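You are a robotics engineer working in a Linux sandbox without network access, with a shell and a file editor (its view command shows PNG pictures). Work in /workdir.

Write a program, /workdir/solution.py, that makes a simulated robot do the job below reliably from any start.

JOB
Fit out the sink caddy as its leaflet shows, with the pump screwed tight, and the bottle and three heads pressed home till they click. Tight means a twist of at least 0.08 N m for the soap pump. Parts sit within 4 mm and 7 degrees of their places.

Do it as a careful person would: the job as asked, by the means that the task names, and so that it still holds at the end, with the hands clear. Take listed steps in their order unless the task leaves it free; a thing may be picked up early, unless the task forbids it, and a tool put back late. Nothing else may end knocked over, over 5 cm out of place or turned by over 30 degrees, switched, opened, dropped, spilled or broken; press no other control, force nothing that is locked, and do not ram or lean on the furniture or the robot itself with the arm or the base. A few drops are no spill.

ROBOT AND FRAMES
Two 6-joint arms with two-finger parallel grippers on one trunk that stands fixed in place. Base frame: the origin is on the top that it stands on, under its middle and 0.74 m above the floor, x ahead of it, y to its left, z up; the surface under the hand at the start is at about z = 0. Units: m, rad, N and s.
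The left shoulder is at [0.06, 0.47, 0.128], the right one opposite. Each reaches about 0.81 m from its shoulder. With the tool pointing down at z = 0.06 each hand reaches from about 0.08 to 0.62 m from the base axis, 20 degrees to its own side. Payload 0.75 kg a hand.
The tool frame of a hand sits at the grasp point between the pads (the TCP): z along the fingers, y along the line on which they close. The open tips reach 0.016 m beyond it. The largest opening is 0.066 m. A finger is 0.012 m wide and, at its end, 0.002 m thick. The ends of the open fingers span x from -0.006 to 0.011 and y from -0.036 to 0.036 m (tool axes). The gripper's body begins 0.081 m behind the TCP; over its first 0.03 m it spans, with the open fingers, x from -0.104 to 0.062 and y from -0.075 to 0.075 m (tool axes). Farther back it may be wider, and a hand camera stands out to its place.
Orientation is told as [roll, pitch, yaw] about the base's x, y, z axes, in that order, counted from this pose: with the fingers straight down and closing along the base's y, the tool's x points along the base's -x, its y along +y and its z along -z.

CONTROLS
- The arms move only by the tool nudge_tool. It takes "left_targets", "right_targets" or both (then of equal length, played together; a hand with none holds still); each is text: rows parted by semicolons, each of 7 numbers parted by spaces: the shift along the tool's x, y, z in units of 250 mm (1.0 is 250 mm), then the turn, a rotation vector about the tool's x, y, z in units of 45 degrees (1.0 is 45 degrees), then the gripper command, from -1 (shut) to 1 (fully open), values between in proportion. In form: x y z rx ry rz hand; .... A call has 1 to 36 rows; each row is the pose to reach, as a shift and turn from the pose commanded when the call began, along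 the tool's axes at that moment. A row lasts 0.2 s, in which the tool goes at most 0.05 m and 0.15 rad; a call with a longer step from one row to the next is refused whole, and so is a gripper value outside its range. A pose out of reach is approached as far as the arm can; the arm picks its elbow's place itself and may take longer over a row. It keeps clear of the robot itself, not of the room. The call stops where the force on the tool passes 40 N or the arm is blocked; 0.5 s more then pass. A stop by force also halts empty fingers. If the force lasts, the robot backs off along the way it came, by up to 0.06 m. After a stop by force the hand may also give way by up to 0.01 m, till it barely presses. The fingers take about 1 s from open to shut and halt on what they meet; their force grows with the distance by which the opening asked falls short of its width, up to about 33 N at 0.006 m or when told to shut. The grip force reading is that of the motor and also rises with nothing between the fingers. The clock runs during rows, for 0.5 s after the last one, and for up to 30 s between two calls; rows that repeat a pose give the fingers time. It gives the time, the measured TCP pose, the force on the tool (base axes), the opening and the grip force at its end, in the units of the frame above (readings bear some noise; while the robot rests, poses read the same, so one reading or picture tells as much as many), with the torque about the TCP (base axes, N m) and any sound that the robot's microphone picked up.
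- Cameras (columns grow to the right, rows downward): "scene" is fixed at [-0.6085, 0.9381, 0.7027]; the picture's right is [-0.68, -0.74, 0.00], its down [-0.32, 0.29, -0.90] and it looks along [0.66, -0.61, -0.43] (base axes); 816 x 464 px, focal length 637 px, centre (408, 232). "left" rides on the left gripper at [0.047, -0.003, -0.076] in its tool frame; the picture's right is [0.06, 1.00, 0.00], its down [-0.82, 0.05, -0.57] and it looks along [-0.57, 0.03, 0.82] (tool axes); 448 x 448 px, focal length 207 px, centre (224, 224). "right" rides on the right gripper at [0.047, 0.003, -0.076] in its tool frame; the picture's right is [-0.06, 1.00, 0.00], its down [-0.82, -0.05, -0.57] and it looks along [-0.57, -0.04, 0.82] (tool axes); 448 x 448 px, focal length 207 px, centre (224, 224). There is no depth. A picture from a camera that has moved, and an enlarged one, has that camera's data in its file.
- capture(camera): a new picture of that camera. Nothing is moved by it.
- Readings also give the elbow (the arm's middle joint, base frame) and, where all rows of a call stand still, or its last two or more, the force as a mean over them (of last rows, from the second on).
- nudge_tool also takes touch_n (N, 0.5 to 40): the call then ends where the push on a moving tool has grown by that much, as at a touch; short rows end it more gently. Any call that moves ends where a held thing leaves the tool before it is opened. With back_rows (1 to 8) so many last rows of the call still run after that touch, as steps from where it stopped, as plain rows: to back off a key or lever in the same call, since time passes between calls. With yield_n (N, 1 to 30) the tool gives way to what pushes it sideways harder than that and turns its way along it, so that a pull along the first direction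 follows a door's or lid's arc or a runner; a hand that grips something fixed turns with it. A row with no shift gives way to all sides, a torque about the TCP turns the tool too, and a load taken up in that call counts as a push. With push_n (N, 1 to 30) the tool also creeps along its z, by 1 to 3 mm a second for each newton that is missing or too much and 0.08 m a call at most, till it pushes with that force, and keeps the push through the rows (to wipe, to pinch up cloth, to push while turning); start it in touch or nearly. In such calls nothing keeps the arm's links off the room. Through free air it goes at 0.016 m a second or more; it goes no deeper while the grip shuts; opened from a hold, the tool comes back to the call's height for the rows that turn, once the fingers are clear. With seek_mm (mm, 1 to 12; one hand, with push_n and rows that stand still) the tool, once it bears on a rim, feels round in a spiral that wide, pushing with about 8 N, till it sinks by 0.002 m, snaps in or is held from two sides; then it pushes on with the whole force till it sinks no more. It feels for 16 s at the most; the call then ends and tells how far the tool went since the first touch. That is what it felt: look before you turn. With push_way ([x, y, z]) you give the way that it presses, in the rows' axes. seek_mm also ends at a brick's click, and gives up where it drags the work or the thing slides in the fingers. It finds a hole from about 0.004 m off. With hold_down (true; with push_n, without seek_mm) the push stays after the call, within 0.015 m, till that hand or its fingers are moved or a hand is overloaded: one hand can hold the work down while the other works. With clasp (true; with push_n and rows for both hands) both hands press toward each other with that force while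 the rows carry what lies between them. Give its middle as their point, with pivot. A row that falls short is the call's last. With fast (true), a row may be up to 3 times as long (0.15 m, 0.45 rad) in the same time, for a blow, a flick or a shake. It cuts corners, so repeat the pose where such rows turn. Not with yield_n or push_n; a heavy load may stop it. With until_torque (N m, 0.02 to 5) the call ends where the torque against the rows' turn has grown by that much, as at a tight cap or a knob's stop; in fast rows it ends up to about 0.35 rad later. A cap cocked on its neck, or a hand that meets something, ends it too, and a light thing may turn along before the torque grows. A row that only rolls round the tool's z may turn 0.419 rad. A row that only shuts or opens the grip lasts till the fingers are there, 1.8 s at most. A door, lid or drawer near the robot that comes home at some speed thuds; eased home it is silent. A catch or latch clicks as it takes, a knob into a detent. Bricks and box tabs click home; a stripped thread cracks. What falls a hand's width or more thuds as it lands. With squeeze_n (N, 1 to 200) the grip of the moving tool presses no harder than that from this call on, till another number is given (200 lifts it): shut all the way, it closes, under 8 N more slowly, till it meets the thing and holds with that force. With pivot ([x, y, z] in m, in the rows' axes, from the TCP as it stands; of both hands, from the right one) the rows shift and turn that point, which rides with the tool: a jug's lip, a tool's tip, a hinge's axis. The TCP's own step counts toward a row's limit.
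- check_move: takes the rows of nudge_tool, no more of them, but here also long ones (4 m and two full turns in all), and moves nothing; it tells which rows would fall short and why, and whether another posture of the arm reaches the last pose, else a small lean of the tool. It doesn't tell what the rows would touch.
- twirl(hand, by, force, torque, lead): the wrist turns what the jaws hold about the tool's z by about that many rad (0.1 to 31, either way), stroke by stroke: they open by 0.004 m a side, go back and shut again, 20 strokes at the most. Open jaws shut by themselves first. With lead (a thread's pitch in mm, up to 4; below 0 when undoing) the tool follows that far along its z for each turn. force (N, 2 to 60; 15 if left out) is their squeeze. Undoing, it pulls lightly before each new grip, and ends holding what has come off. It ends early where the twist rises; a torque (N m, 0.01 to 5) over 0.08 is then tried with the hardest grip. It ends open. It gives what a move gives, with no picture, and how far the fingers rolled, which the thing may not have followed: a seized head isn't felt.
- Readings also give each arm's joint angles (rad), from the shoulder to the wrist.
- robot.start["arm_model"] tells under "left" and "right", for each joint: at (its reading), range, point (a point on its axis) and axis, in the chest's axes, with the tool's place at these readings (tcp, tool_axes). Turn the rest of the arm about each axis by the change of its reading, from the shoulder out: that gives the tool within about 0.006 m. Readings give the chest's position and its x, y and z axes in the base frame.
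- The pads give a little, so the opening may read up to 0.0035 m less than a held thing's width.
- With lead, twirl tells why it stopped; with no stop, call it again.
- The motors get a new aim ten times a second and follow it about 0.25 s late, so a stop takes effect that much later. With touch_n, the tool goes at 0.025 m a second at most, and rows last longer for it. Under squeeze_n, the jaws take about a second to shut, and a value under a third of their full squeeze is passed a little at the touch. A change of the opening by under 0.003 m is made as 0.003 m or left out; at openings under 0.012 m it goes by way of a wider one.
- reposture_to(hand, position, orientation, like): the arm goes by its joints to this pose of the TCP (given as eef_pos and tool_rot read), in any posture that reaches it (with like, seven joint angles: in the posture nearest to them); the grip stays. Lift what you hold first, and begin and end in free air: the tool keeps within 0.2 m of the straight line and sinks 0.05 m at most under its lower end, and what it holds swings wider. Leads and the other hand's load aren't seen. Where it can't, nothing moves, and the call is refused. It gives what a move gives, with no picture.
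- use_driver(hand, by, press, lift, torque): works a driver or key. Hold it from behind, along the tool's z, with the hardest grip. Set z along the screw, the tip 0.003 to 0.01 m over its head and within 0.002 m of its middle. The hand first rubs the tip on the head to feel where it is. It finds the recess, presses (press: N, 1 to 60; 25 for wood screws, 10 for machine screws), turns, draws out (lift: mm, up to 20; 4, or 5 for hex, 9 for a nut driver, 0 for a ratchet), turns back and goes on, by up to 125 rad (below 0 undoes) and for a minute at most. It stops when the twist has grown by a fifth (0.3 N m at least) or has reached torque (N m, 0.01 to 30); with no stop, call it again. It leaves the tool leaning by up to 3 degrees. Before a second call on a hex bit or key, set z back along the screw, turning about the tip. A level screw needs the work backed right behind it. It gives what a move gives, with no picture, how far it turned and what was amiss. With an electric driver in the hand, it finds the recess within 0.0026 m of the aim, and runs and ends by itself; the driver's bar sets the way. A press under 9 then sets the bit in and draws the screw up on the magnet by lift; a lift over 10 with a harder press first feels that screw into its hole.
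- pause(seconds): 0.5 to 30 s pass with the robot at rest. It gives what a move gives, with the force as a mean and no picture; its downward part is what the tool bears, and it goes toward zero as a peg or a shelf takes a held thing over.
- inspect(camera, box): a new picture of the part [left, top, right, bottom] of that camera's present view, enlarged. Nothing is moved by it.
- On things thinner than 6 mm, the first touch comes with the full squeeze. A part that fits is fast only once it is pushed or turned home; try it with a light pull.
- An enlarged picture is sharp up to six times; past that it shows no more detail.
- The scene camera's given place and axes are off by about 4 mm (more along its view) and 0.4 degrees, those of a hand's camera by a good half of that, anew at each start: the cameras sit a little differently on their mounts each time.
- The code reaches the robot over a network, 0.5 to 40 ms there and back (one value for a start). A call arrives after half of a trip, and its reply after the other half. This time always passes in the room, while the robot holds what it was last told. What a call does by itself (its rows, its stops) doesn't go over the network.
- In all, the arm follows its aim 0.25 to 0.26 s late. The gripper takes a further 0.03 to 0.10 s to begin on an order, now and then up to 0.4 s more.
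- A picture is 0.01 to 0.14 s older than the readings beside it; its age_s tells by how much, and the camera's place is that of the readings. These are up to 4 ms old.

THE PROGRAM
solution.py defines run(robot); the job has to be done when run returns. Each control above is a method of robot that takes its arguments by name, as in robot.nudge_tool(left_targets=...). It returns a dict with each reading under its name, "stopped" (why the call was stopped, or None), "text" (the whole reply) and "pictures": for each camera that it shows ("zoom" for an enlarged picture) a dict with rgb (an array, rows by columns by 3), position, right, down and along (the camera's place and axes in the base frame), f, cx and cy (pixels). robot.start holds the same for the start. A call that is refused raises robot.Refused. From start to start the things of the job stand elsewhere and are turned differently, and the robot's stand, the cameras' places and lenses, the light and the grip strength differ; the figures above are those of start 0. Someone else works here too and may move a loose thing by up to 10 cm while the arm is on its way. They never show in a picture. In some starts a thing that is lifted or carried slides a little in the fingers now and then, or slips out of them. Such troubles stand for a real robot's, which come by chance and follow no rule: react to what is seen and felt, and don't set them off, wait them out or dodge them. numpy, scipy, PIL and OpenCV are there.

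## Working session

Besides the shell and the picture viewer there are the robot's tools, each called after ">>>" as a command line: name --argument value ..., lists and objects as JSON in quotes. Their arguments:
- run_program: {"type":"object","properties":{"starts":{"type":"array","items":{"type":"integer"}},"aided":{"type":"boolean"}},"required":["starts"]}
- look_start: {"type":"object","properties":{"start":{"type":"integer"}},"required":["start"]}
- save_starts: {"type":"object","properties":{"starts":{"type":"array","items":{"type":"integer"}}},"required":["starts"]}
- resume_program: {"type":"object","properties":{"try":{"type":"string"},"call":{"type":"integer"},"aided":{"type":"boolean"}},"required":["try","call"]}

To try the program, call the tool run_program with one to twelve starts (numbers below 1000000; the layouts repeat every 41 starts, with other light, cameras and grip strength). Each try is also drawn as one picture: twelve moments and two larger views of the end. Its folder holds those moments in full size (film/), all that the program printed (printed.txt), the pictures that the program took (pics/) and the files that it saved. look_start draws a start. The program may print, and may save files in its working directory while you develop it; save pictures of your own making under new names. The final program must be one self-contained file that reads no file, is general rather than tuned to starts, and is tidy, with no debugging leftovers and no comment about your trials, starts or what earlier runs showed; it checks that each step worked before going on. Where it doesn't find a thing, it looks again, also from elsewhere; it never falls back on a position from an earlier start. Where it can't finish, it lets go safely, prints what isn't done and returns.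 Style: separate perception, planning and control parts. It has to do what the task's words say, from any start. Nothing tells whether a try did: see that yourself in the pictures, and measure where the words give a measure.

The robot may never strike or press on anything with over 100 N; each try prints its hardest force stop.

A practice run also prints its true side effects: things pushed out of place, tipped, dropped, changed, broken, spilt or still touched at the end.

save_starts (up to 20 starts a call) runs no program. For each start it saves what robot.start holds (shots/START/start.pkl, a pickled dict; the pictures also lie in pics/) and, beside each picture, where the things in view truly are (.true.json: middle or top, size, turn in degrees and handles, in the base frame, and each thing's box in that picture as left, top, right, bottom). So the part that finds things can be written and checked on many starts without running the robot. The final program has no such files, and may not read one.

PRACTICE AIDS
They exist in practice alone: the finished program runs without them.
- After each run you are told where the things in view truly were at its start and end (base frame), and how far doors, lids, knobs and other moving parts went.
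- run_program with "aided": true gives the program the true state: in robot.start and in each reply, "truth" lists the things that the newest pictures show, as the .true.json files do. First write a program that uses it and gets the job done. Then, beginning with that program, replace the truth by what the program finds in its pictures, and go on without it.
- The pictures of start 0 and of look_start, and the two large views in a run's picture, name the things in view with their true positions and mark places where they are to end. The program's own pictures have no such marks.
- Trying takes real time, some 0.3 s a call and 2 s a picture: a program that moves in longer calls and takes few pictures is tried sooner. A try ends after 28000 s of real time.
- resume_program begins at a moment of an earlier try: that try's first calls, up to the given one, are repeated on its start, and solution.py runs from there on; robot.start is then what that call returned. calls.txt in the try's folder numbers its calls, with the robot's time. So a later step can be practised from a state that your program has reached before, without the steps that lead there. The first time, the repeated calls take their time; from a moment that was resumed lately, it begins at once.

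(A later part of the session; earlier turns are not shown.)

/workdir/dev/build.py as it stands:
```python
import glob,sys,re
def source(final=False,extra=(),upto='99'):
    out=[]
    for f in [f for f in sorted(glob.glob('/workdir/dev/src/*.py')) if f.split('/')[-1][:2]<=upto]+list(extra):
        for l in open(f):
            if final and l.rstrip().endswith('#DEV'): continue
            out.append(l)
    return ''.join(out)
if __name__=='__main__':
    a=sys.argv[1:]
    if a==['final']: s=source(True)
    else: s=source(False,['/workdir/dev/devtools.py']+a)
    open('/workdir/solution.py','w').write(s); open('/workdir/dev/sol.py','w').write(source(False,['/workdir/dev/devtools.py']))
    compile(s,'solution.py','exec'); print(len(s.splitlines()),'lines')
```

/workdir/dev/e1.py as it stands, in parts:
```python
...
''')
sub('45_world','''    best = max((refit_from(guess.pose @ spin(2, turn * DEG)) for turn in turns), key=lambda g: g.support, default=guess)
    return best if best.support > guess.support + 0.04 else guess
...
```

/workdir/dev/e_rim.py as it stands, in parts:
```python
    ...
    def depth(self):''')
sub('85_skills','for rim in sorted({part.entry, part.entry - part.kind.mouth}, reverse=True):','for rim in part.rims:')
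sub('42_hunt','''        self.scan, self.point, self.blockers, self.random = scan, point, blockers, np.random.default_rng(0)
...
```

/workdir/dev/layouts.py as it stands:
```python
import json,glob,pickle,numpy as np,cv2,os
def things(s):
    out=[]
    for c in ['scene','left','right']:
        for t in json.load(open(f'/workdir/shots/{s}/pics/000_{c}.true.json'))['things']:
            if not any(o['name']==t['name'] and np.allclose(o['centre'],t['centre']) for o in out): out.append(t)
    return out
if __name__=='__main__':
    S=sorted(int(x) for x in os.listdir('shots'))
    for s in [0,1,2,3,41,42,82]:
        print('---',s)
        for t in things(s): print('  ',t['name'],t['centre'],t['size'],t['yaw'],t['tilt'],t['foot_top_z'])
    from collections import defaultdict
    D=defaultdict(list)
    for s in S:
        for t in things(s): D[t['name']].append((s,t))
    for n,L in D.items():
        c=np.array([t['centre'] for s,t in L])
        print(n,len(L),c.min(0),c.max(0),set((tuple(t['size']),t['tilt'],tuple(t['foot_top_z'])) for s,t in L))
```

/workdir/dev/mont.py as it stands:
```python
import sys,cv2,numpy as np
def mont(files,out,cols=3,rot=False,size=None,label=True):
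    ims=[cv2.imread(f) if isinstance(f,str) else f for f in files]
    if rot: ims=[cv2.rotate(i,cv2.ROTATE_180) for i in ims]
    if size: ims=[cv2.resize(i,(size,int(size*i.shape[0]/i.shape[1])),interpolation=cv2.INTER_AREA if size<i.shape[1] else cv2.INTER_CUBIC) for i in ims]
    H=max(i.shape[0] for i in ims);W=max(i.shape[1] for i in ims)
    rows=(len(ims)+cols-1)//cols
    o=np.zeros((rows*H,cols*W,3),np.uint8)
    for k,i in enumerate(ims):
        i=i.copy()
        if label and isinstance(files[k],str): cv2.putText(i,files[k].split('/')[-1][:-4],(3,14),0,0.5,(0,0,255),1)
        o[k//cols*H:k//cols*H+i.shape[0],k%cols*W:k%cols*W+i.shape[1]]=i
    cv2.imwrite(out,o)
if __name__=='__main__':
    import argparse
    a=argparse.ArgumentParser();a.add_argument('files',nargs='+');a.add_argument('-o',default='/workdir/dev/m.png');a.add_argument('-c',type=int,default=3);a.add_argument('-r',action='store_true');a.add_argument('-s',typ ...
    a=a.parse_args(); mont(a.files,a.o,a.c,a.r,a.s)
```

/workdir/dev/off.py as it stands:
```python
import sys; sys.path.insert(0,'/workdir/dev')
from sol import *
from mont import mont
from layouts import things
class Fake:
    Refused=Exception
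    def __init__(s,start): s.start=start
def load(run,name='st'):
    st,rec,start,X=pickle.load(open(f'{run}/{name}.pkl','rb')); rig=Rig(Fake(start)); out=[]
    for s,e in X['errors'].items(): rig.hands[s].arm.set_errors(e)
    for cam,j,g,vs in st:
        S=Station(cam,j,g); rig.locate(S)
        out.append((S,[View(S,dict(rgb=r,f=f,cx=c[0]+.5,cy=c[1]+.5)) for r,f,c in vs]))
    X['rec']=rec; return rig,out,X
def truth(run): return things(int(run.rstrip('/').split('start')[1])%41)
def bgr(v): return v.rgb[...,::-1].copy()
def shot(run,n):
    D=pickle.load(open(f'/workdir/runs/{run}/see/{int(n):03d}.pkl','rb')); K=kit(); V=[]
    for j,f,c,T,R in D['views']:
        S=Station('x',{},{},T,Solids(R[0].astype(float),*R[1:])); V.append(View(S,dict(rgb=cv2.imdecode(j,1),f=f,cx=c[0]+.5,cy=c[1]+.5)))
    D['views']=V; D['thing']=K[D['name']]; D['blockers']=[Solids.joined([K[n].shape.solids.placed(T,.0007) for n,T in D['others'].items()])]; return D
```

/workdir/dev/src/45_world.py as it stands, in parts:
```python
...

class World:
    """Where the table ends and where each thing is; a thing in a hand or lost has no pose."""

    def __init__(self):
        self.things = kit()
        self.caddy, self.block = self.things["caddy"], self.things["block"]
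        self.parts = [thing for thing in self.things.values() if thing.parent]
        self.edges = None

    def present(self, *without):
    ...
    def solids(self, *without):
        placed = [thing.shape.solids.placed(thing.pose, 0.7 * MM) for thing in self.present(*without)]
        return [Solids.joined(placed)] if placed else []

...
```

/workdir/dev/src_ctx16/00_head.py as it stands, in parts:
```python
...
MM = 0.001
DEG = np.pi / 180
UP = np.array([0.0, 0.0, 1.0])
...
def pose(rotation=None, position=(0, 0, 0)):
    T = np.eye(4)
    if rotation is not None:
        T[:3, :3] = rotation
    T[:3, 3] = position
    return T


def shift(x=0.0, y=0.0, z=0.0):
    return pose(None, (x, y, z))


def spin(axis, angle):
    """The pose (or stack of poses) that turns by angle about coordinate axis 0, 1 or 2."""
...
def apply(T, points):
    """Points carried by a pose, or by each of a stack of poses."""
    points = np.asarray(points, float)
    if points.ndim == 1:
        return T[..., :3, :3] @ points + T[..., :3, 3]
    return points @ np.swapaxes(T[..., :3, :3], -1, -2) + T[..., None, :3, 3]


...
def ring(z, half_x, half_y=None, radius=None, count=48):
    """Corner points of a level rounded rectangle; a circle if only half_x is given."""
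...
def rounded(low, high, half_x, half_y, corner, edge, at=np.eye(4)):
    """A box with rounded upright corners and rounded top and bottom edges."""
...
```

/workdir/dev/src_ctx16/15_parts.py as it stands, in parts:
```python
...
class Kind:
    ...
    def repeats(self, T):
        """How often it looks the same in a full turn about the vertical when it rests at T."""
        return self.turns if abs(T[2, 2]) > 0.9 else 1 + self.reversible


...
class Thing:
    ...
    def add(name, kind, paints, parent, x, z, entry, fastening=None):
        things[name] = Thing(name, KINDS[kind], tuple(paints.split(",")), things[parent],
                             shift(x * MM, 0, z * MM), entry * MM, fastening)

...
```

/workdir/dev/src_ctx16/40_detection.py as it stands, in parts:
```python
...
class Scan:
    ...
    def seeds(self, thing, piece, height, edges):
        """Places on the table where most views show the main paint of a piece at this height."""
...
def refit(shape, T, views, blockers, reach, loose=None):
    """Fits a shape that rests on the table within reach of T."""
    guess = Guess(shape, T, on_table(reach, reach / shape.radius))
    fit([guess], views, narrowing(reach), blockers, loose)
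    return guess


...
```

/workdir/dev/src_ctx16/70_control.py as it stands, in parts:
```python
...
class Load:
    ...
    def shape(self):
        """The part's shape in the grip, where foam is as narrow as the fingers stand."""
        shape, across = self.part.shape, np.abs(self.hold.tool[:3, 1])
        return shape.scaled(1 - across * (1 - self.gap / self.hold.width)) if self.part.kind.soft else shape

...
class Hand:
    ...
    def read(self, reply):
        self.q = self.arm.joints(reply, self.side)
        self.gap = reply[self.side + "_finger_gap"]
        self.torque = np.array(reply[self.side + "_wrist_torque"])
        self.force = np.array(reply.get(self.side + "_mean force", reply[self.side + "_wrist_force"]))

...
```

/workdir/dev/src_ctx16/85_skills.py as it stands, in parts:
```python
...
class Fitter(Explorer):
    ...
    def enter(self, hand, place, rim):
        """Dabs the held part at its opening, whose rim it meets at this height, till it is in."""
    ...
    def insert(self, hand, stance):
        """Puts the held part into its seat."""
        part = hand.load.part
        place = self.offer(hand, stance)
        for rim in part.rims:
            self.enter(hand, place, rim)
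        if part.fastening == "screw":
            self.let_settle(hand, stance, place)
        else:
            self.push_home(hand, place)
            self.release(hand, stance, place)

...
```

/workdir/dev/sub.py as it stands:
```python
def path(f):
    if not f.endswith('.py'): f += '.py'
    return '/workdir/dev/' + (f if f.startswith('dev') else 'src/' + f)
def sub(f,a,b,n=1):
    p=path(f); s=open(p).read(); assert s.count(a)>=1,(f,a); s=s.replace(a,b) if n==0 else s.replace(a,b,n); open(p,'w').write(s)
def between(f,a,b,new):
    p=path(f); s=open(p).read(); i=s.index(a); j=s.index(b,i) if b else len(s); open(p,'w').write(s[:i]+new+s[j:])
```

```bash
cd /workdir && cat dev/src/40_detection.py; grep -n "PUMP_HEAD" -A8 dev/src/10_shapes.py
```

```text
# ======================================================================================
# Perception: finding things by their colours and silhouettes
# ======================================================================================

# Each paint is a line in the space of log(R/G), log(B/G) and log(G), counted from the table's colour.
PAINTS = {"table": ((0, 0, -0.5), (0, 0, 0.4)), "white": ((0.12, 0.1, -0.45), (0.12, 0.1, 0.7)),
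          "black": ((0.08, 0.07, -2.5), (0.08, 0.07, -0.85)), "tan": ((0.27, -0.13, -1), (0.24, -0.08, 0.1)),
          "yellow": ((0.2, -0.35, 0.1), (0.38, -1.3, -0.3)), "orange": ((0.48, -0.4, -0.3), (0.7, -1.3, -0.4)),
          "red": ((0.5, 0.08, -0.4), (1.4, 0.08, -1.1)), "pink": ((0.48, 0.28, -0.4), (1.5, 0.92, -1.3)),
          "blue": ((0, 0.38, -0.55), (-0.25, 0.7, -1.1)), "sky": ((0.02, 0.2, 0.1), (-0.3, 0.4, -0.8))}
TABLE, EXPLAINED = 0, len(PAINTS)


def colours_of(rgb):
    """log(R/G), log(B/G) and log(G) for each 2 x 2 pixels."""
    small = cv2.resize(rgb[..., :3].astype(np.float32), None, fx=0.5, fy=0.5, interpolation=cv2.INTER_AREA)
    red, green, blue = np.moveaxis(np.log(cv2.GaussianBlur(small, (0, 0), 0.5) + 8), -1, 0)
    return np.dstack([red - green, blue - green, green])


def table_colour(rgb):
    """The table as this hand camera shows it: the commonest colour above the fingers at the start."""
    colours = colours_of(rgb[:len(rgb) // 3]).reshape(-1, 3)[::17]
    alike = length(colours[:, None, :2] - colours[:, :2]) < 0.04
    return np.median(colours[alike[np.argmax(alike.sum(1))]], 0)


def paint_map(view):
    """For each 2 x 2 pixels of the picture the number of the nearest paint."""
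    colour = colours_of(view.rgb) - view.station.table
    red, blue, green = np.moveaxis(colour, -1, 0)
    table = (red + blue < 0.08) & (np.abs(red - blue) < 0.2) & (green > -1.1)
    colour -= np.median(colour[table], 0) if table.mean() > 0.04 else np.float32([0, 0, -0.2])
    scale = np.float32([1, 1, 0.15])
    gaps = []
    for first, last in np.float32(list(PAINTS.values())) * scale:
        offset, run = colour * scale - first, last - first
        gaps.append(length(offset - np.clip(offset @ run / (run @ run), 0, 1)[..., None] * run))
    return np.argmin(gaps, 0).astype(np.uint8)


@lru_cache(None)
def painted_skin(shape, paints):
    """Points on a shape, their normals, and what each paint seen there says for it (-1 to 1)."""
    points, normals = shape.skin(shape.radius / (7 if len(shape.pieces) < 3 else 13))
    merits = np.full((len(shape.pieces), len(PAINTS) + 1), -0.5)
    merits[:, TABLE], merits[:, EXPLAINED] = -1, 0
    for merit, names in zip(merits, itertools.cycle(paints)):
        for rank, name in enumerate(names.split()):
            merit[list(PAINTS).index(name)] = 0.5 if rank else 1
    return points - 1.5 * MM * normals, normals, merits[shape.solids.distance(points).argmin(1)]


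class Scan:
    """The paints in some views. What is explained (the robot, things found) is struck out."""

    def __init__(self, views):
        self.paints = {view: paint_map(view) for view in views}
        self.ground = {}
        for view, paints in self.paints.items():
            rows, columns = np.indices(np.array(paints.shape) // 2).reshape(2, -1)
            rays = view.rays(4 * np.c_[columns, rows] + 1.5)
            self.ground[view] = view.eye + rays * view.eye[2] / np.maximum(-rays[:, 2:], 0.02)
            self.strike_out(view, view.station.robot.hide(self.ground[view], view.eye))

    def strike_out(self, view, covered):
        covered = cv2.dilate(covered.reshape(len(self.paints[view]) // 2, -1).astype(np.uint8), np.ones((2, 2)))
        self.paints[view][np.kron(covered, np.ones((2, 2), np.uint8)) > 0] = EXPLAINED

    def explain(self, shape, T, grow=3 * MM):
        solids = shape.solids.placed(T, grow)
        for view in self.facing(apply(T, shape.centre), shape.radius + grow):
            self.strike_out(view, solids.hide(self.ground[view], view.eye))

    def confine(self, edges):
        """Strikes out all that lies beyond the table."""
        for view, ground in self.ground.items():
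            self.strike_out(view, ~on_the_table(ground, edges))

    def facing(self, point, radius):
        return [view for view in self.paints if view.holds(view.project(point)[0], -radius / view.pixel_size(point))
                and (point - view.eye) @ view.station.pose[:3, 2] > -radius]

    def showing(self, thing):
        return self.facing(apply(thing.pose, thing.shape.centre), thing.shape.radius / 2)

    def at(self, view, pixels, image=None, outside=EXPLAINED):
        image = self.paints[view] if image is None else image
        cells = (np.clip(pixels, 0, view.size - 1) / 2).astype(int)
        return np.where(view.holds(pixels, 0), image[cells[..., 1], cells[..., 0]], outside)

    def table_span(self, points):
        """The first point of each of these rows of points that shows the table."""
        paints = np.concatenate([self.at(view, view.project(points)[0]) for view in self.paints], 1)
        table = np.sum(paints == TABLE, 1) > 0.33 * np.sum(paints != EXPLAINED, 1) + 3
        return points[np.convolve(table, np.ones(5), "same") > 2.5, 0]

    def table_edges(self):
        least = SMALLEST_TABLE
        x = self.table_span(grid(np.arange(-0.2, 0.8, 0.005), np.arange(-0.5, 0.5, 0.02), 0))[:, 0]
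        y = self.table_span(grid(np.arange(0.17, 0.45, 0.01), np.arange(-0.85, 0.85, 0.005), 0).swapaxes(0, 1))[:, 1]
        return Edges(x.min(initial=least.near), x.max(initial=least.far),
                     y.min(initial=least.right), y.max(initial=least.left))

    def score(self, thing, poses):
        """How much of the pictures speaks for the thing at each of the poses, and how much speaks at all."""
        points, normals, merits = painted_skin(thing.shape, thing.paints)
        placed = apply(poses, points)
        normals = normals @ np.swapaxes(poses[:, :3, :3], 1, 2)
        total, weight = np.zeros((2, len(poses)))
        for view in self.facing(placed[0].mean(0), thing.shape.radius):
            paints = self.at(view, view.project(placed)[0])
            sight = view.eye - placed
            share = np.maximum(np.sum(sight * normals, -1), 0) / np.maximum(length(sight), 0.05) ** 3
            total += np.sum(share * merits[np.arange(len(points)), paints], 1)
            weight += np.sum(share * np.where(paints == EXPLAINED, 0.1 * view.holds(view.project(placed)[0]), 1), 1)
        return total, weight + 1e-9

    def likeness(self, thing, T):
        return np.divide(*self.score(thing, T[None]))[0]

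    def evidence(self, thing, T):
        """How much of the thing shows its own paints at this pose, summed over the places seen from."""
        points, _, merits = painted_skin(thing.shape, thing.paints)
        placed, shares = apply(T, points), {}
        for view in self.facing(placed.mean(0), 0):
            share = merits[np.arange(len(points)), self.at(view, view.project(placed)[0])].mean()
            shares[view.station] = max(share, shares.get(view.station, 0))
        return sum(shares.values())

    def seeds(self, thing, piece, height, edges):
        """Places on the table where most views show the main paint of a piece at this height."""
        points = grid(np.arange(edges.near, edges.far, 5 * MM), np.arange(edges.right, edges.left, 5 * MM), height)
        paint = list(PAINTS).index(thing.paints[piece % len(thing.paints)].split()[0])
        paints = np.array([self.at(view, view.project(points)[0]) for view in self.paints])
        votes = np.float32(np.sum(paints == paint, 0) / (np.sum(paints != EXPLAINED, 0) + 1.0))
        size = thing.shape.solids.radii[piece] / (5 * MM)
        votes = cv2.GaussianBlur(votes, (0, 0), 0.3 * size)
        peaks = np.argwhere((votes == cv2.dilate(votes, np.ones((9, 9)))) & (votes > max(0.05, 0.45 * votes.max())))
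        return [points[i, j] for i, j in sorted(peaks, key=lambda peak: -votes[tuple(peak)])[:3]]

    def climb(self, thing, heart, poses):
        """Moves each of the poses to where it scores best; returns the best few with their scores."""
        step = thing.shape.radius / 4
        for keep in (99, 16, 10, 6, 6, 6, 6):
            moves = [shift(*step * way) for way in np.array([(0, 0), (1, 0), (-1, 0), (0, 1), (0, -1)])]
            tries = np.array(moves)[:, None] @ poses
            if keep <= 10:
                turn = np.array([0, 0, 0, 0, 0, 1.2 * step / thing.shape.radius])
                turned = [[nudged(T @ shift(*heart), way * turn) @ shift(*-heart) for T in poses] for way in (1, -1)]
                tries = np.concatenate([tries, turned])
            scores = self.score(thing, tries.reshape(-1, 4, 4))[0].reshape(len(tries), -1)
            order = np.argsort(-scores.max(0))[:keep]
            poses, scores = tries[scores.argmax(0)[order], order], scores.max(0)[order]
            step *= 0.7
        return poses, scores

    def search(self, thing, edges, blockers):
        """The thing's pose on the table, or None."""
        shape, found = thing.shape, []
        piece = int(np.argmax([np.ptp(cloud, axis=0).prod() for cloud in shape.clouds]))
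        heart = shape.solids.centres[piece]
        for rest in thing.kind.rests + thing.kind.spills * thing.sought:
            centred = shift(*-apply(rest, heart)[:2]) @ rest
            turned = spin(2, np.arange(0, 360 / thing.kind.repeats(rest), 15) * DEG) @ centred
            for seed in self.seeds(thing, piece, apply(rest, heart)[2], edges):
                poses, scores = self.climb(thing, heart, shift(*seed[:2]) @ turned)
                found.append((scores[0], poses[0]))
        found.sort(key=lambda entry: -entry[0])
        starts = [T for score, T in found[:3] if score > 0.4 * found[0][0]]
        starts += [end_for_end(T, pivot) for T in starts if thing.kind.repeats(T) == 1
                   for pivot in (shape.centre, heart)]
        rated = [self.rate(thing, T, blockers, found[0][0]) for T in starts]
        merit, T = max(rated, key=lambda entry: entry[0], default=(0, None))
        return T if merit else None

    def rate(self, thing, T, blockers, top):
        """Fits a thing near T. Returns how well it fits there (0 if it won't do) and its pose. top is
        the best score of any pose."""
        shape, views = thing.shape, self.facing(apply(T, thing.shape.centre), 0)
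        guess = refit(shape, T, views, blockers, 0.15 * shape.radius)
        (score,), (weight,) = self.score(thing, guess.pose[None])
        likeness, centre = score / weight, apply(guess.pose, shape.centre)[None]
        LOG("      candidate", thing.name, centre * 1e3, round(np.degrees(np.arctan2(guess.pose[1, 0], guess.pose[0, 0]))), round(likeness, 2), round(guess.support, 2), round(self.evidence(thing, guess.pose), 2)) if likeness > 0.25 and guess.support > 0.4 else 0  #DEV
        if likeness < 0.25 or guess.support < 0.4 or self.evidence(thing, guess.pose) < 0.35 \
                or any(solids.distance(centre).min() < 0.5 * MM for solids in blockers):
            return 0, T
        telltale = refit(thing.kind.telltale, guess.pose, views, blockers, 1 * MM).support if thing.kind.telltale else 0
        return likeness + guess.support + score / top + telltale, guess.pose


def grid(x, y, z):
    return np.stack(np.broadcast_arrays(x[:, None], y, float(z)), -1)


def on_the_table(points, edges):
    x, y = points[..., 0], points[..., 1]
    return np.min([x - edges.near, edges.far - x, y - edges.right, edges.left - y], 0) > 8 * MM


def end_for_end(T, pivot):
    """The pose turned half round about the vertical through this point of the thing."""
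    middle = apply(T, pivot)
    return shift(*middle) @ spin(2, np.pi) @ shift(*-middle) @ T


def refit(shape, T, views, blockers, reach, loose=None):
    """Fits a shape that rests on the table within reach of T."""
    guess = Guess(shape, T, on_table(reach, reach / shape.radius))
    fit([guess], views, narrowing(reach), blockers, loose)
    return guess


def narrowing(reach):
    return np.geomspace(max(reach, 2.5 * MM), 1.5 * MM, 3 + (reach > 5 * MM))
39:PUMP_HEAD = Shape([loft((0, 12.9), (20.7, 12.9)), rounded(12, 19.5, 15, 4.9, 1.2, 1.2, at=shift(24.8))])
40-DISH_HANDLE, CUP_HANDLE = handle(107), handle(127)
41-DISH_HEAD = Shape([loft((0, 15.1), (20.6, 15.1)), loft((20.6, 20.7), (25.6, 20.7)),
42-                   loft((25.6, 18.2), (42.1, 20.4), (42.7, 20.24), (43.14, 19.8), (43.3, 19.2))], bristles=26 * MM)
43-CUP_HEAD = Shape([loft((0, 15), (17, 15)), loft((17, 17), (20.5, 20), (54, 20), (60, 14))])
44-PAD = Shape([rounded(-12.4, 12.4, 42.3, 27.6, 6.5, 6, at=shift(z=42.5) @ spin(1, np.pi / 2))])
45-
46-FINGER = Shape([corners((-6, 0, 16.5), (6, 0, 16.5), (-6, 2, 16.5), (6, 2, 16.5), *[
47-    (x, y, z) for x, z in ((-25, -54), (27, -48), (-19, -70), (19, -70)) for y in (8, 26)])])
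```

```bash
cd /workdir && rm -f dev/m.png && python3 dev/see.py 91_33 58 59 72 73 && grep -n "class Shape" -A32 dev/src/00_head.py
```

```text
215:class Shape:
216-    """A rigid thing: convex pieces, and closed lines (marks) on its upward faces. Above the height
217-    `bristles` it consists of tufts with dark gaps between them."""
218-
219-    def __init__(self, pieces, marks=(), bristles=np.inf):
220-        self.pieces, self.marks, self.bristles = pieces, marks, bristles
221-
222-    @cached_property
223-    def clouds(self):
224-        return [piece(16) * MM for piece in self.pieces]
225-
226-    @cached_property
227-    def solids(self):
228-        return Solids.around(self.clouds)
229-
230-    @cached_property
231-    def points(self):
232-        return np.vstack(self.clouds)
233-
234-    @cached_property
235-    def centre(self):
236-        return (self.points.min(0) + self.points.max(0)) / 2
237-
238-    @cached_property
239-    def radius(self):
240-        return length(self.points - self.centre).max()
241-
242-    def skin(self, spacing):
243-        """Points about this far apart all over the surface, and the normals there."""
244-        points, normals = [], []
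245-        for cloud in self.clouds:
246-            hull = ConvexHull(cloud)
247-            for triangle, plane in zip(cloud[hull.simplices], hull.equations):
```

View /workdir/dev/m.png

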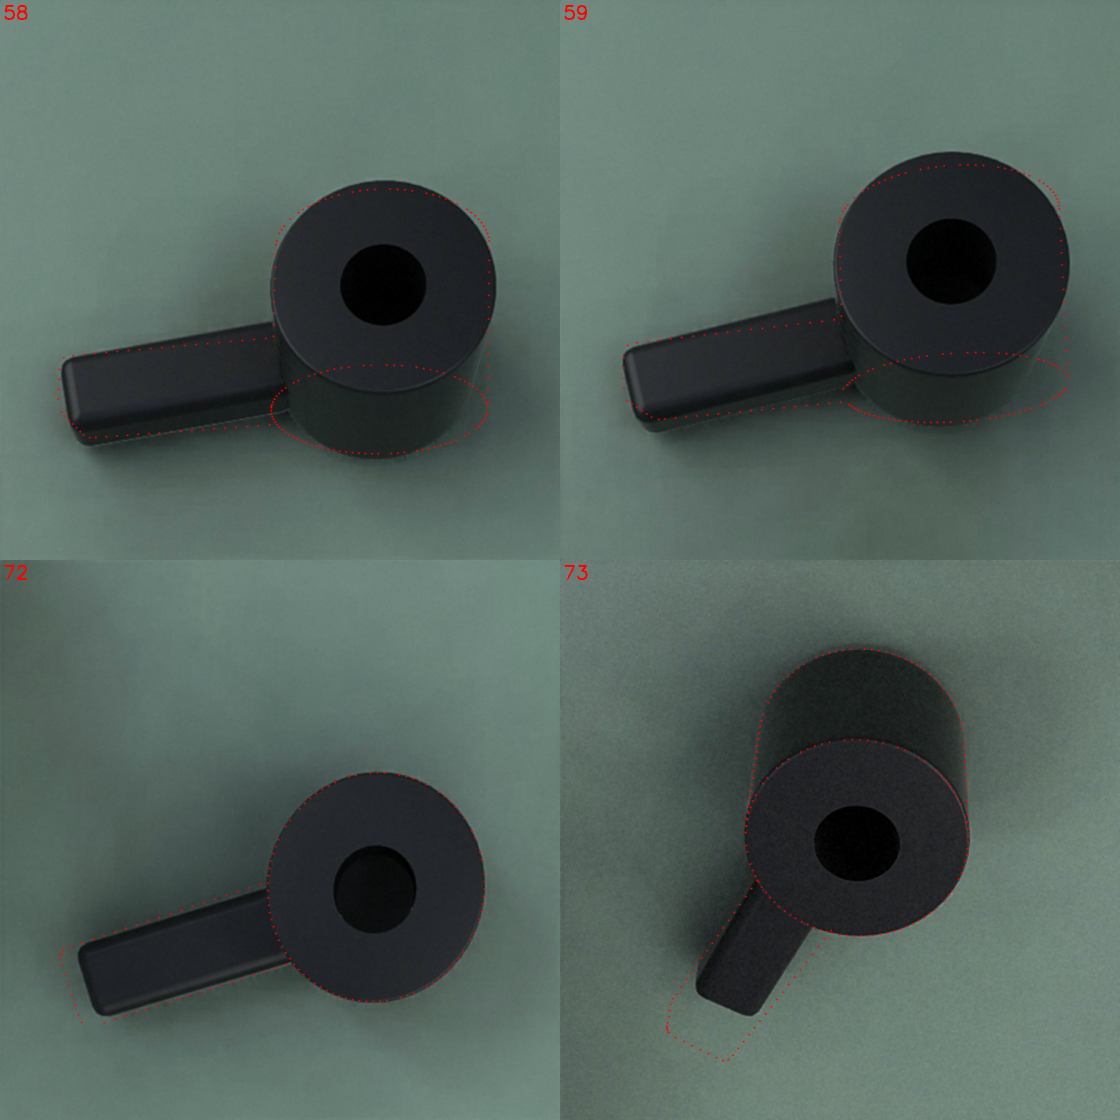

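```bash
cd /workdir && grep -n "def outline" -A28 dev/src/00_head.py && grep -n "^def ring" -A8 dev/src/00_head.py && sed -n 1,40p dev/src/10_shapes.py | cut -c1-160
```

```text
297:    def outline(self, T, eye, spacing):
298-        """Points and directions (own frame) of the edges that show from eye when it stands at T."""
299-        eye = apply(inverse(T), eye)
300-        count = np.searchsorted(-self.edges[5], -spacing)
301-        points, ways, first, second, sharp, _ = (a[:count] for a in self.edges)
302-        sight = eye - points
303-        front, back = np.sum(first * sight, 1) > 0, np.sum(second * sight, 1) > 0
304-        keep = np.flatnonzero((front != back) | (sharp & front))
305-        keep = keep[np.abs(np.sum(unit(sight[keep]) * ways[keep], 1)) < 0.93]
306-        keep = keep[~self.core.hide(points[keep], eye)]
307-        return points[keep], ways[keep]
308-
309-    def scaled(self, factors):
310-        return Shape([lambda count, piece=piece: piece(count) * factors for piece in self.pieces])
127:def ring(z, half_x, half_y=None, radius=None, count=48):
128-    """Corner points of a level rounded rectangle; a circle if only half_x is given."""
129-    half_y = half_x if half_y is None else half_y
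130-    radius = min(half_x, half_y) if radius is None else radius
131-    angle = (np.arange(count) + 0.5) * 2 * np.pi / count
132-    c, s = np.cos(angle), np.sin(angle)
133-    reach = radius / np.cos(np.pi / max(count, 24))
134-    return np.c_[np.sign(c) * (half_x - radius) + reach * c,
135-                 np.sign(s) * (half_y - radius) + reach * s, np.full(count, z)]


# ======================================================================================
# The things of the job and the robot's own shape. A part's z is up when it is fitted.
# ======================================================================================

RIM, FLOOR, OPEN, FINGER_TIP = 42 * MM, 10, 66 * MM, 16.5 * MM
Edges = namedtuple("Edges", "near far right left")
SMALLEST_TABLE = Edges(-0.055, 0.63, -0.56, 0.56)
BOTTLE_X, SLOT_X, PAD_X, HOLE_X = -113, (-39.5, -4.5), (-57, -22, 13), (62, 118)


def pad_well():
    """The rim of the pads' well with the notches for the dividers."""
    line = ring(42, 50, 30, 3, count=16) + [-22, 0, 0]
    notches = np.array([[x + dx, y, 42] for x in SLOT_X[::-1]
                        for dx, y in ((2.3, 30), (2.3, 35), (-2.3, 35), (-2.3, 30))])
    return np.vstack([line[:4], notches, line[4:12], notches[::-1] * [1, -1, 1], line[12:]])


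def handle(top):
    return Shape([loft((0, 9.8), (2.2, 12.85), (40.4, 12.85), (56, 8.4)), loft((56, 8.4), (top - 24, 8.4)),
                  loft((top - 24, 8.4), (top - 12, 10.95)), loft((top - 12, 5.4), (top - 3, 5.4), (top, 3.5))])


CADDY = Shape([loft((0, 150, 44, 12), (42, 150, 44, 12))],
              [ring(42, 27.5, 27.5, 3, count=16) + [BOTTLE_X, 0, 0], pad_well()]
              + [ring(42, 13.5) + [x, 0, 0] for x in HOLE_X])
BLOCK = Shape([loft((0, 75, 44, 6), (24, 75, 44, 6)), loft((24, 20), (68, 20), at=shift(50))],
              [ring(68, 4.5) + [50, 0, 0]])
TOWER = Shape(BLOCK.pieces[1:], BLOCK.marks)
LEAFLET = Shape([corners(*[(x, y, z) for x in (-210, 210) for y, z in ((-96, 2), (-93, 0), (49, 265), (52, 263))]),
                 box((-210, 210), (-93, 96), (0, 2))])
DIVIDER = Shape([rounded(0, 56, 1.9, 34.4, 1.5, 1.5)])
BOTTLE = Shape([rounded(0, 81.8, 26.8, 26.8, 5, 5), loft((81.8, 11.9), (96, 11.9))], [ring(96, 9)])
NECK = Shape(BOTTLE.pieces[1:], BOTTLE.marks)
PUMP = Shape([loft((0, 1), (3, 3), (62, 3)), loft((62, 17), (82, 17)), loft((82, 8), (92, 8)),
              loft((92, 4.6), (101, 4.6), (104, 2.5))])
PUMP_HEAD = Shape([loft((0, 12.9), (20.7, 12.9)), rounded(12, 19.5, 15, 4.9, 1.2, 1.2, at=shift(24.8))])
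DISH_HANDLE, CUP_HANDLE = handle(107), handle(127)
```

```bash
cd /workdir && sed -n 256,296p dev/src/00_head.py
```

```text
        keep = order[np.unique(np.round(points[order] / spacing), axis=0, return_index=True)[1]]
        return points[keep], normals[keep]

    @cached_property
    def edges(self):
        """Samples on all edges: point, direction, the normals of both faces, sharpness and the
        spacing up to which the sample is used. Any leading part is an even choice."""
        fine = [piece(48) * MM for piece in self.pieces]
        solids = Solids.around(fine)
        lines = []
        for k, cloud in enumerate(fine):
            hull = ConvexHull(cloud)
            normals = hull.equations[:, :3]
            face, corner = np.nonzero(hull.neighbors > np.arange(len(normals))[:, None])
            other = hull.neighbors[face, corner]
            bend = angle_between(normals[face], normals[other])
            ends = [cloud[hull.simplices[face, (corner + i) % 3]] for i in (1, 2)]
            lines.append(np.c_[ends[0], ends[1], normals[face], normals[other], bend > 40 * DEG,
                               np.full(len(bend), k)][bend > DEG])
        for mark in self.marks:
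            rest = np.tile([0, 0, 1, 0, 0, 1, 1, -1], (len(mark), 1))
            lines.append(np.c_[mark * MM, np.roll(mark, -1, 0) * MM, rest])
        lines = np.vstack(lines)
        span = length(lines[:, 3:6] - lines[:, :3])
        counts = np.ceil(span / (1.5 * MM)).astype(int)
        index = np.repeat(np.arange(len(lines)), counts)
        share = np.concatenate([(np.arange(n) + 0.5) / n for n in counts])
        lines = lines[index]
        run = lines[:, 3:6] - lines[:, :3]
        points = lines[:, :3] + share[:, None] * run
        buried = (solids.distance(points) < 0.05 * MM) & (np.arange(len(fine)) != lines[:, 13:])
        spacing = (span / counts)[index] / ((np.arange(len(index)) * 0.618034 + 0.3) % 1 + 1e-6)
        order = np.argsort(-spacing)
        order = order[~buried.any(1)[order] | (lines[order, 13] < 0)]
        return (points[order], unit(run[order]), lines[order, 6:9], lines[order, 9:12],
                lines[order, 12] > 0, spacing[order])

    @cached_property
    def core(self):
        return self.solids.placed(np.eye(4), -0.25 * MM)
```

```bash
cd /workdir && cat > dev/e2.py <<'E'
import sys; sys.path.insert(0,'dev')
from sub import *
sub('00_head','''    """A rigid thing: convex pieces, and closed lines (marks) on its upward faces. Above the height
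    `bristles` it consists of tufts with dark gaps between them."""''','''    """A rigid thing: convex pieces, and closed lines (marks) on its upward faces or its underside. Above
    the height `bristles` it consists of tufts with dark gaps between them."""''')
sub('00_head','''            rest = np.tile([0, 0, 1, 0, 0, 1, 1, -1], (len(mark), 1))
''','''            normal = UP if mark[0, 2] > 0 else -UP
            rest = np.tile([*normal, *normal, 1, -1], (len(mark), 1))
''')
sub('10_shapes','''rounded(12, 19.5, 15, 4.9, 1.2, 1.2, at=shift(24.8))])''','''rounded(12, 19.5, 15, 4.9, 1.2, 1.2, at=shift(24.8))], [ring(0, 4.9)])''')
sub('45_world','''class World:
''','''def best_rest(thing, guess, views, blockers):
    """A thing that has fallen may lie otherwise than it seemed from afar: the best of the guess and of
    all its rests about there."""
    kind, heart = thing.kind, thing.shape.heart
    there = shift(*apply(guess.pose, heart)[:2])
    starts = [there @ spin(2, yaw * DEG) @ shift(*-apply(rest, heart)[:2]) @ rest
              for rest in kind.rests + kind.spills for yaw in np.arange(0, 360 / kind.repeats(rest), 20)]
    best = max((refit(thing.shape, T, views, blockers, 6 * MM) for T in starts), key=lambda g: g.credit)
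    return best if best.credit > 1.2 * guess.credit and best.support > guess.support + 0.05 else guess


class World:
''')
sub('00_head','''    @cached_property
    def radius(self):
''','''    @cached_property
    def bulkiest(self):
        """The number of its largest piece."""
        return int(np.argmax([np.ptp(cloud, axis=0).prod() for cloud in self.clouds]))

    @property
    def heart(self):
        return self.solids.centres[self.bulkiest]

    @cached_property
    def radius(self):
''')
sub('40_detection','''        shape, found = thing.shape, []
        piece = int(np.argmax([np.ptp(cloud, axis=0).prod() for cloud in shape.clouds]))
        heart = shape.solids.centres[piece]
''','''        shape, heart, found = thing.shape, thing.shape.heart, []
''')
sub('40_detection','self.seeds(thing, piece, apply','self.seeds(thing, shape.bulkiest, apply')
sub('85_skills','''        for rim in part.rims:
            self.enter(hand, place, rim)
        if part.fastening == "screw":
''','''        for rim in part.rims:
            self.enter(hand, place, rim)
            if part.fastening == "screw":
                part.rider_of = part.parent
        if part.fastening == "screw":
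''')
E
python3 dev/e2.py; grep -n "np.ptp(cloud" dev/src/*; python3 dev/build.py >/dev/null; cat > dev/t94.py <<'E'
from off import *
import re,time
# first close looks after drops
for run in sys.argv[1:]:
    run=run.rstrip('/').split('/')[-1]; L=open(f'/workdir/runs/{run}/log.txt').read().split('\n'); armed=set(); 
    for i,l in enumerate(L):
        m=re.match(r'DROP (\D+) \[',l)
        if m: armed.add(m[1].strip())
        m=re.match(r'\s+\[(\d+)\] (\D+) sup (\S+)',l)
        if m and m[2] in armed and L[i-1].strip().startswith('pick'):
            D=shot(run,m[1]); th=D['thing']; t=time.time()
            g=refit(th.shape,D['pose'],D['views'],D['blockers'],3*MM)
            b=best_rest(th,g,D['views'],D['blockers'])
            print(run,m[1],m[2],'logged',m[3],'now %.2f/%d'%(g.support,g.credit*1e3),'same' if b is g else 'OTHER %.2f/%d z %s -> %s'%(b.support,b.credit*1e3,g.pose[2,:3].round(1),b.pose[2,:3].round(1)),'%.1fs'%(time.time()-t),flush=True)
E
cd dev; python3 t94.py ../runs/091_start*
```

```text
dev/src/00_head.py:241:        return int(np.argmax([np.ptp(cloud, axis=0).prod() for cloud in self.clouds]))
091_start1 5 first divider logged 1.00 now 1.00/141 same 0.2s
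091_start1 24 second divider logged 1.00 now 1.00/146 same 0.3s
091_start1 42 bottle logged 1.00 now 1.00/295 same 0.4s
091_start1 75 pump head logged 0.95 now 0.94/111 same 0.3s
091_start1 97 dish handle logged 0.02 now 0.02/0 OTHER 0.89/51 z [-0.1 -0.   1. ] -> [-1.  0. -0.] 0.2s
091_start1 98 dish handle logged 0.99 now 0.99/176 same 0.2s
091_start1 122 dish head logged 0.92 now 0.91/188 same 1.1s
091_start1 127 dish head logged 0.83 now 0.80/108 same 1.3s
091_start1 143 cup head logged 0.98 now 0.98/202 same 0.3s
091_start1 160 blue pad logged 0.96 now 0.96/169 same 0.3s
091_start1 165 blue pad logged 1.00 now 1.00/170 same 0.3s
091_start1 170 blue pad logged 0.91 now 0.87/73 same 0.3s
091_start1 208 red pad logged 0.98 now 0.97/168 same 0.3s
091_start1 213 red pad logged 0.99 now 0.99/91 same 0.3s
091_start14 5 first divider logged 1.00 now 1.00/51 same 0.2s
091_start14 37 pump logged 0.95 now 0.95/215 same 0.2s
091_start14 58 pump head logged 0.94 now 0.95/91 same 0.8s
091_start14 63 pump head logged 0.99 now 0.98/106 same 0.8s
091_start14 65 pump head logged 0.99 now 1.00/113 same 0.8s
091_start14 112 cup head logged 0.88 now 0.86/178 same 0.3s
091_start14 117 cup head logged 0.91 now 0.90/173 same 0.3s
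091_start14 133 blue pad logged 0.92 now 0.91/113 same 0.3s
091_start14 136 blue pad logged 0.99 now 0.99/176 same 0.3s
091_start14 141 blue pad logged 0.94 now 0.92/81 same 0.3s
091_start14 156 yellow pad logged 0.99 now 0.98/172 same 0.3s
091_start14 161 yellow pad logged 1.00 now 1.00/92 same 0.3s
091_start18 5 first divider logged 1.00 now 1.00/152 same 0.3s
091_start18 35 bottle logged 1.00 now 1.00/294 same 0.3s
091_start18 67 pump head logged 1.00 now 1.00/127 same 0.8s
091_start18 108 dish head logged 0.93 now 0.91/177 same 1.2s
091_start18 113 dish head logged 0.80 now 0.77/101 same 1.2s
091_start18 129 cup head logged 0.98 now 0.98/204 same 0.3s
091_start18 161 yellow pad logged 1.00 now 1.00/170 same 0.3s
091_start18 166 yellow pad logged 0.99 now 0.99/92 same 0.3s
091_start24 5 first divider logged 1.00 now 1.00/146 same 0.3s
091_start24 50 pump logged 0.92 now 0.92/179 same 0.2s
091_start24 55 pump logged 0.90 now 0.89/154 same 0.2s
091_start24 76 pump head logged 0.99 now 0.99/108 same 0.8s
091_start24 95 cup handle logged 0.96 now 0.96/204 same 0.2s
091_start24 109 cup head logged 0.96 now 0.95/200 same 0.3s
091_start24 125 blue pad logged 0.87 now 0.83/130 same 0.3s
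091_start24 130 blue pad logged 0.88 now 0.86/70 same 0.3s
091_start24 144 yellow pad logged 0.89 now 0.91/143 same 0.3s
091_start24 149 yellow pad logged 0.44 now 0.44/6 OTHER 0.55/23 z [ 0. -0.  1.] -> [0. 0. 1.] 0.3s
091_start24 150 yellow pad logged 0.95 now 0.93/81 same 0.3s
091_start24 164 red pad logged 0.88 now 0.88/100 same 0.3s
091_start24 169 red pad logged 0.99 now 0.98/109 same 0.3s
091_start33 58 pump head logged 0.63 now 0.67/60 OTHER 0.99/140 z [-0.2 -1.   0. ] -> [-0.  0. -1.] 0.8s
091_start33 73 pump head logged 0.77 now 0.80/90 OTHER 0.97/140 z [ 0. -0.  1.] -> [ 0. -0. -1.] 0.8s
091_start33 124 cup handle logged 0.98 now 0.98/205 same 0.2s
091_start33 129 cup handle logged 0.91 now 0.87/171 same 0.3s
091_start33 146 dish head logged 0.88 now 0.86/136 same 1.2s
091_start33 159 cup head logged 0.98 now 0.98/199 same 0.3s
091_start33 191 yellow pad logged 1.00 now 1.00/168 same 0.3s
091_start33 196 yellow pad logged 1.00 now 1.00/87 same 0.3s
091_start39 5 first divider logged 0.70 now 0.71/67 same 0.3s
091_start39 24 second divider logged 0.67 now 0.65/36 same 0.3s
091_start39 45 bottle logged 0.98 now 0.99/277 same 0.4s
091_start39 124 dish head logged 0.94 now 0.94/119 same 1.3s
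091_start39 145 cup head logged 0.90 now 0.88/175 same 0.3s
091_start39 177 yellow pad logged 0.99 now 1.00/93 same 0.3s
091_start5 5 first divider logged 1.00 now 1.00/148 same 0.2s
091_start5 92 pump head logged 0.99 now 0.98/134 same 0.9s
091_start5 114 dish handle logged 0.99 now 0.99/210 same 0.2s
091_start5 142 cup head logged 0.87 now 0.89/197 same 0.3s
091_start5 147 cup head logged 0.90 now 0.89/167 same 0.3s
091_start5 163 blue pad logged 0.70 now 0.70/57 same 0.3s
091_start5 168 blue pad logged 0.93 now 0.92/94 same 0.3s
091_start5 214 dish handle logged 0.98 now 0.98/198 same 0.3s
091_start9 5 first divider logged 1.00 now 1.00/147 same 0.3s
091_start9 27 bottle logged 0.99 now 0.98/217 same 0.3s
091_start9 32 bottle logged 1.00 now 1.00/282 same 0.4s
091_start9 100 dish head logged 0.79 now 0.80/125 same 1.2s
091_start9 116 cup head logged 0.95 now 0.94/185 same 0.3s
```

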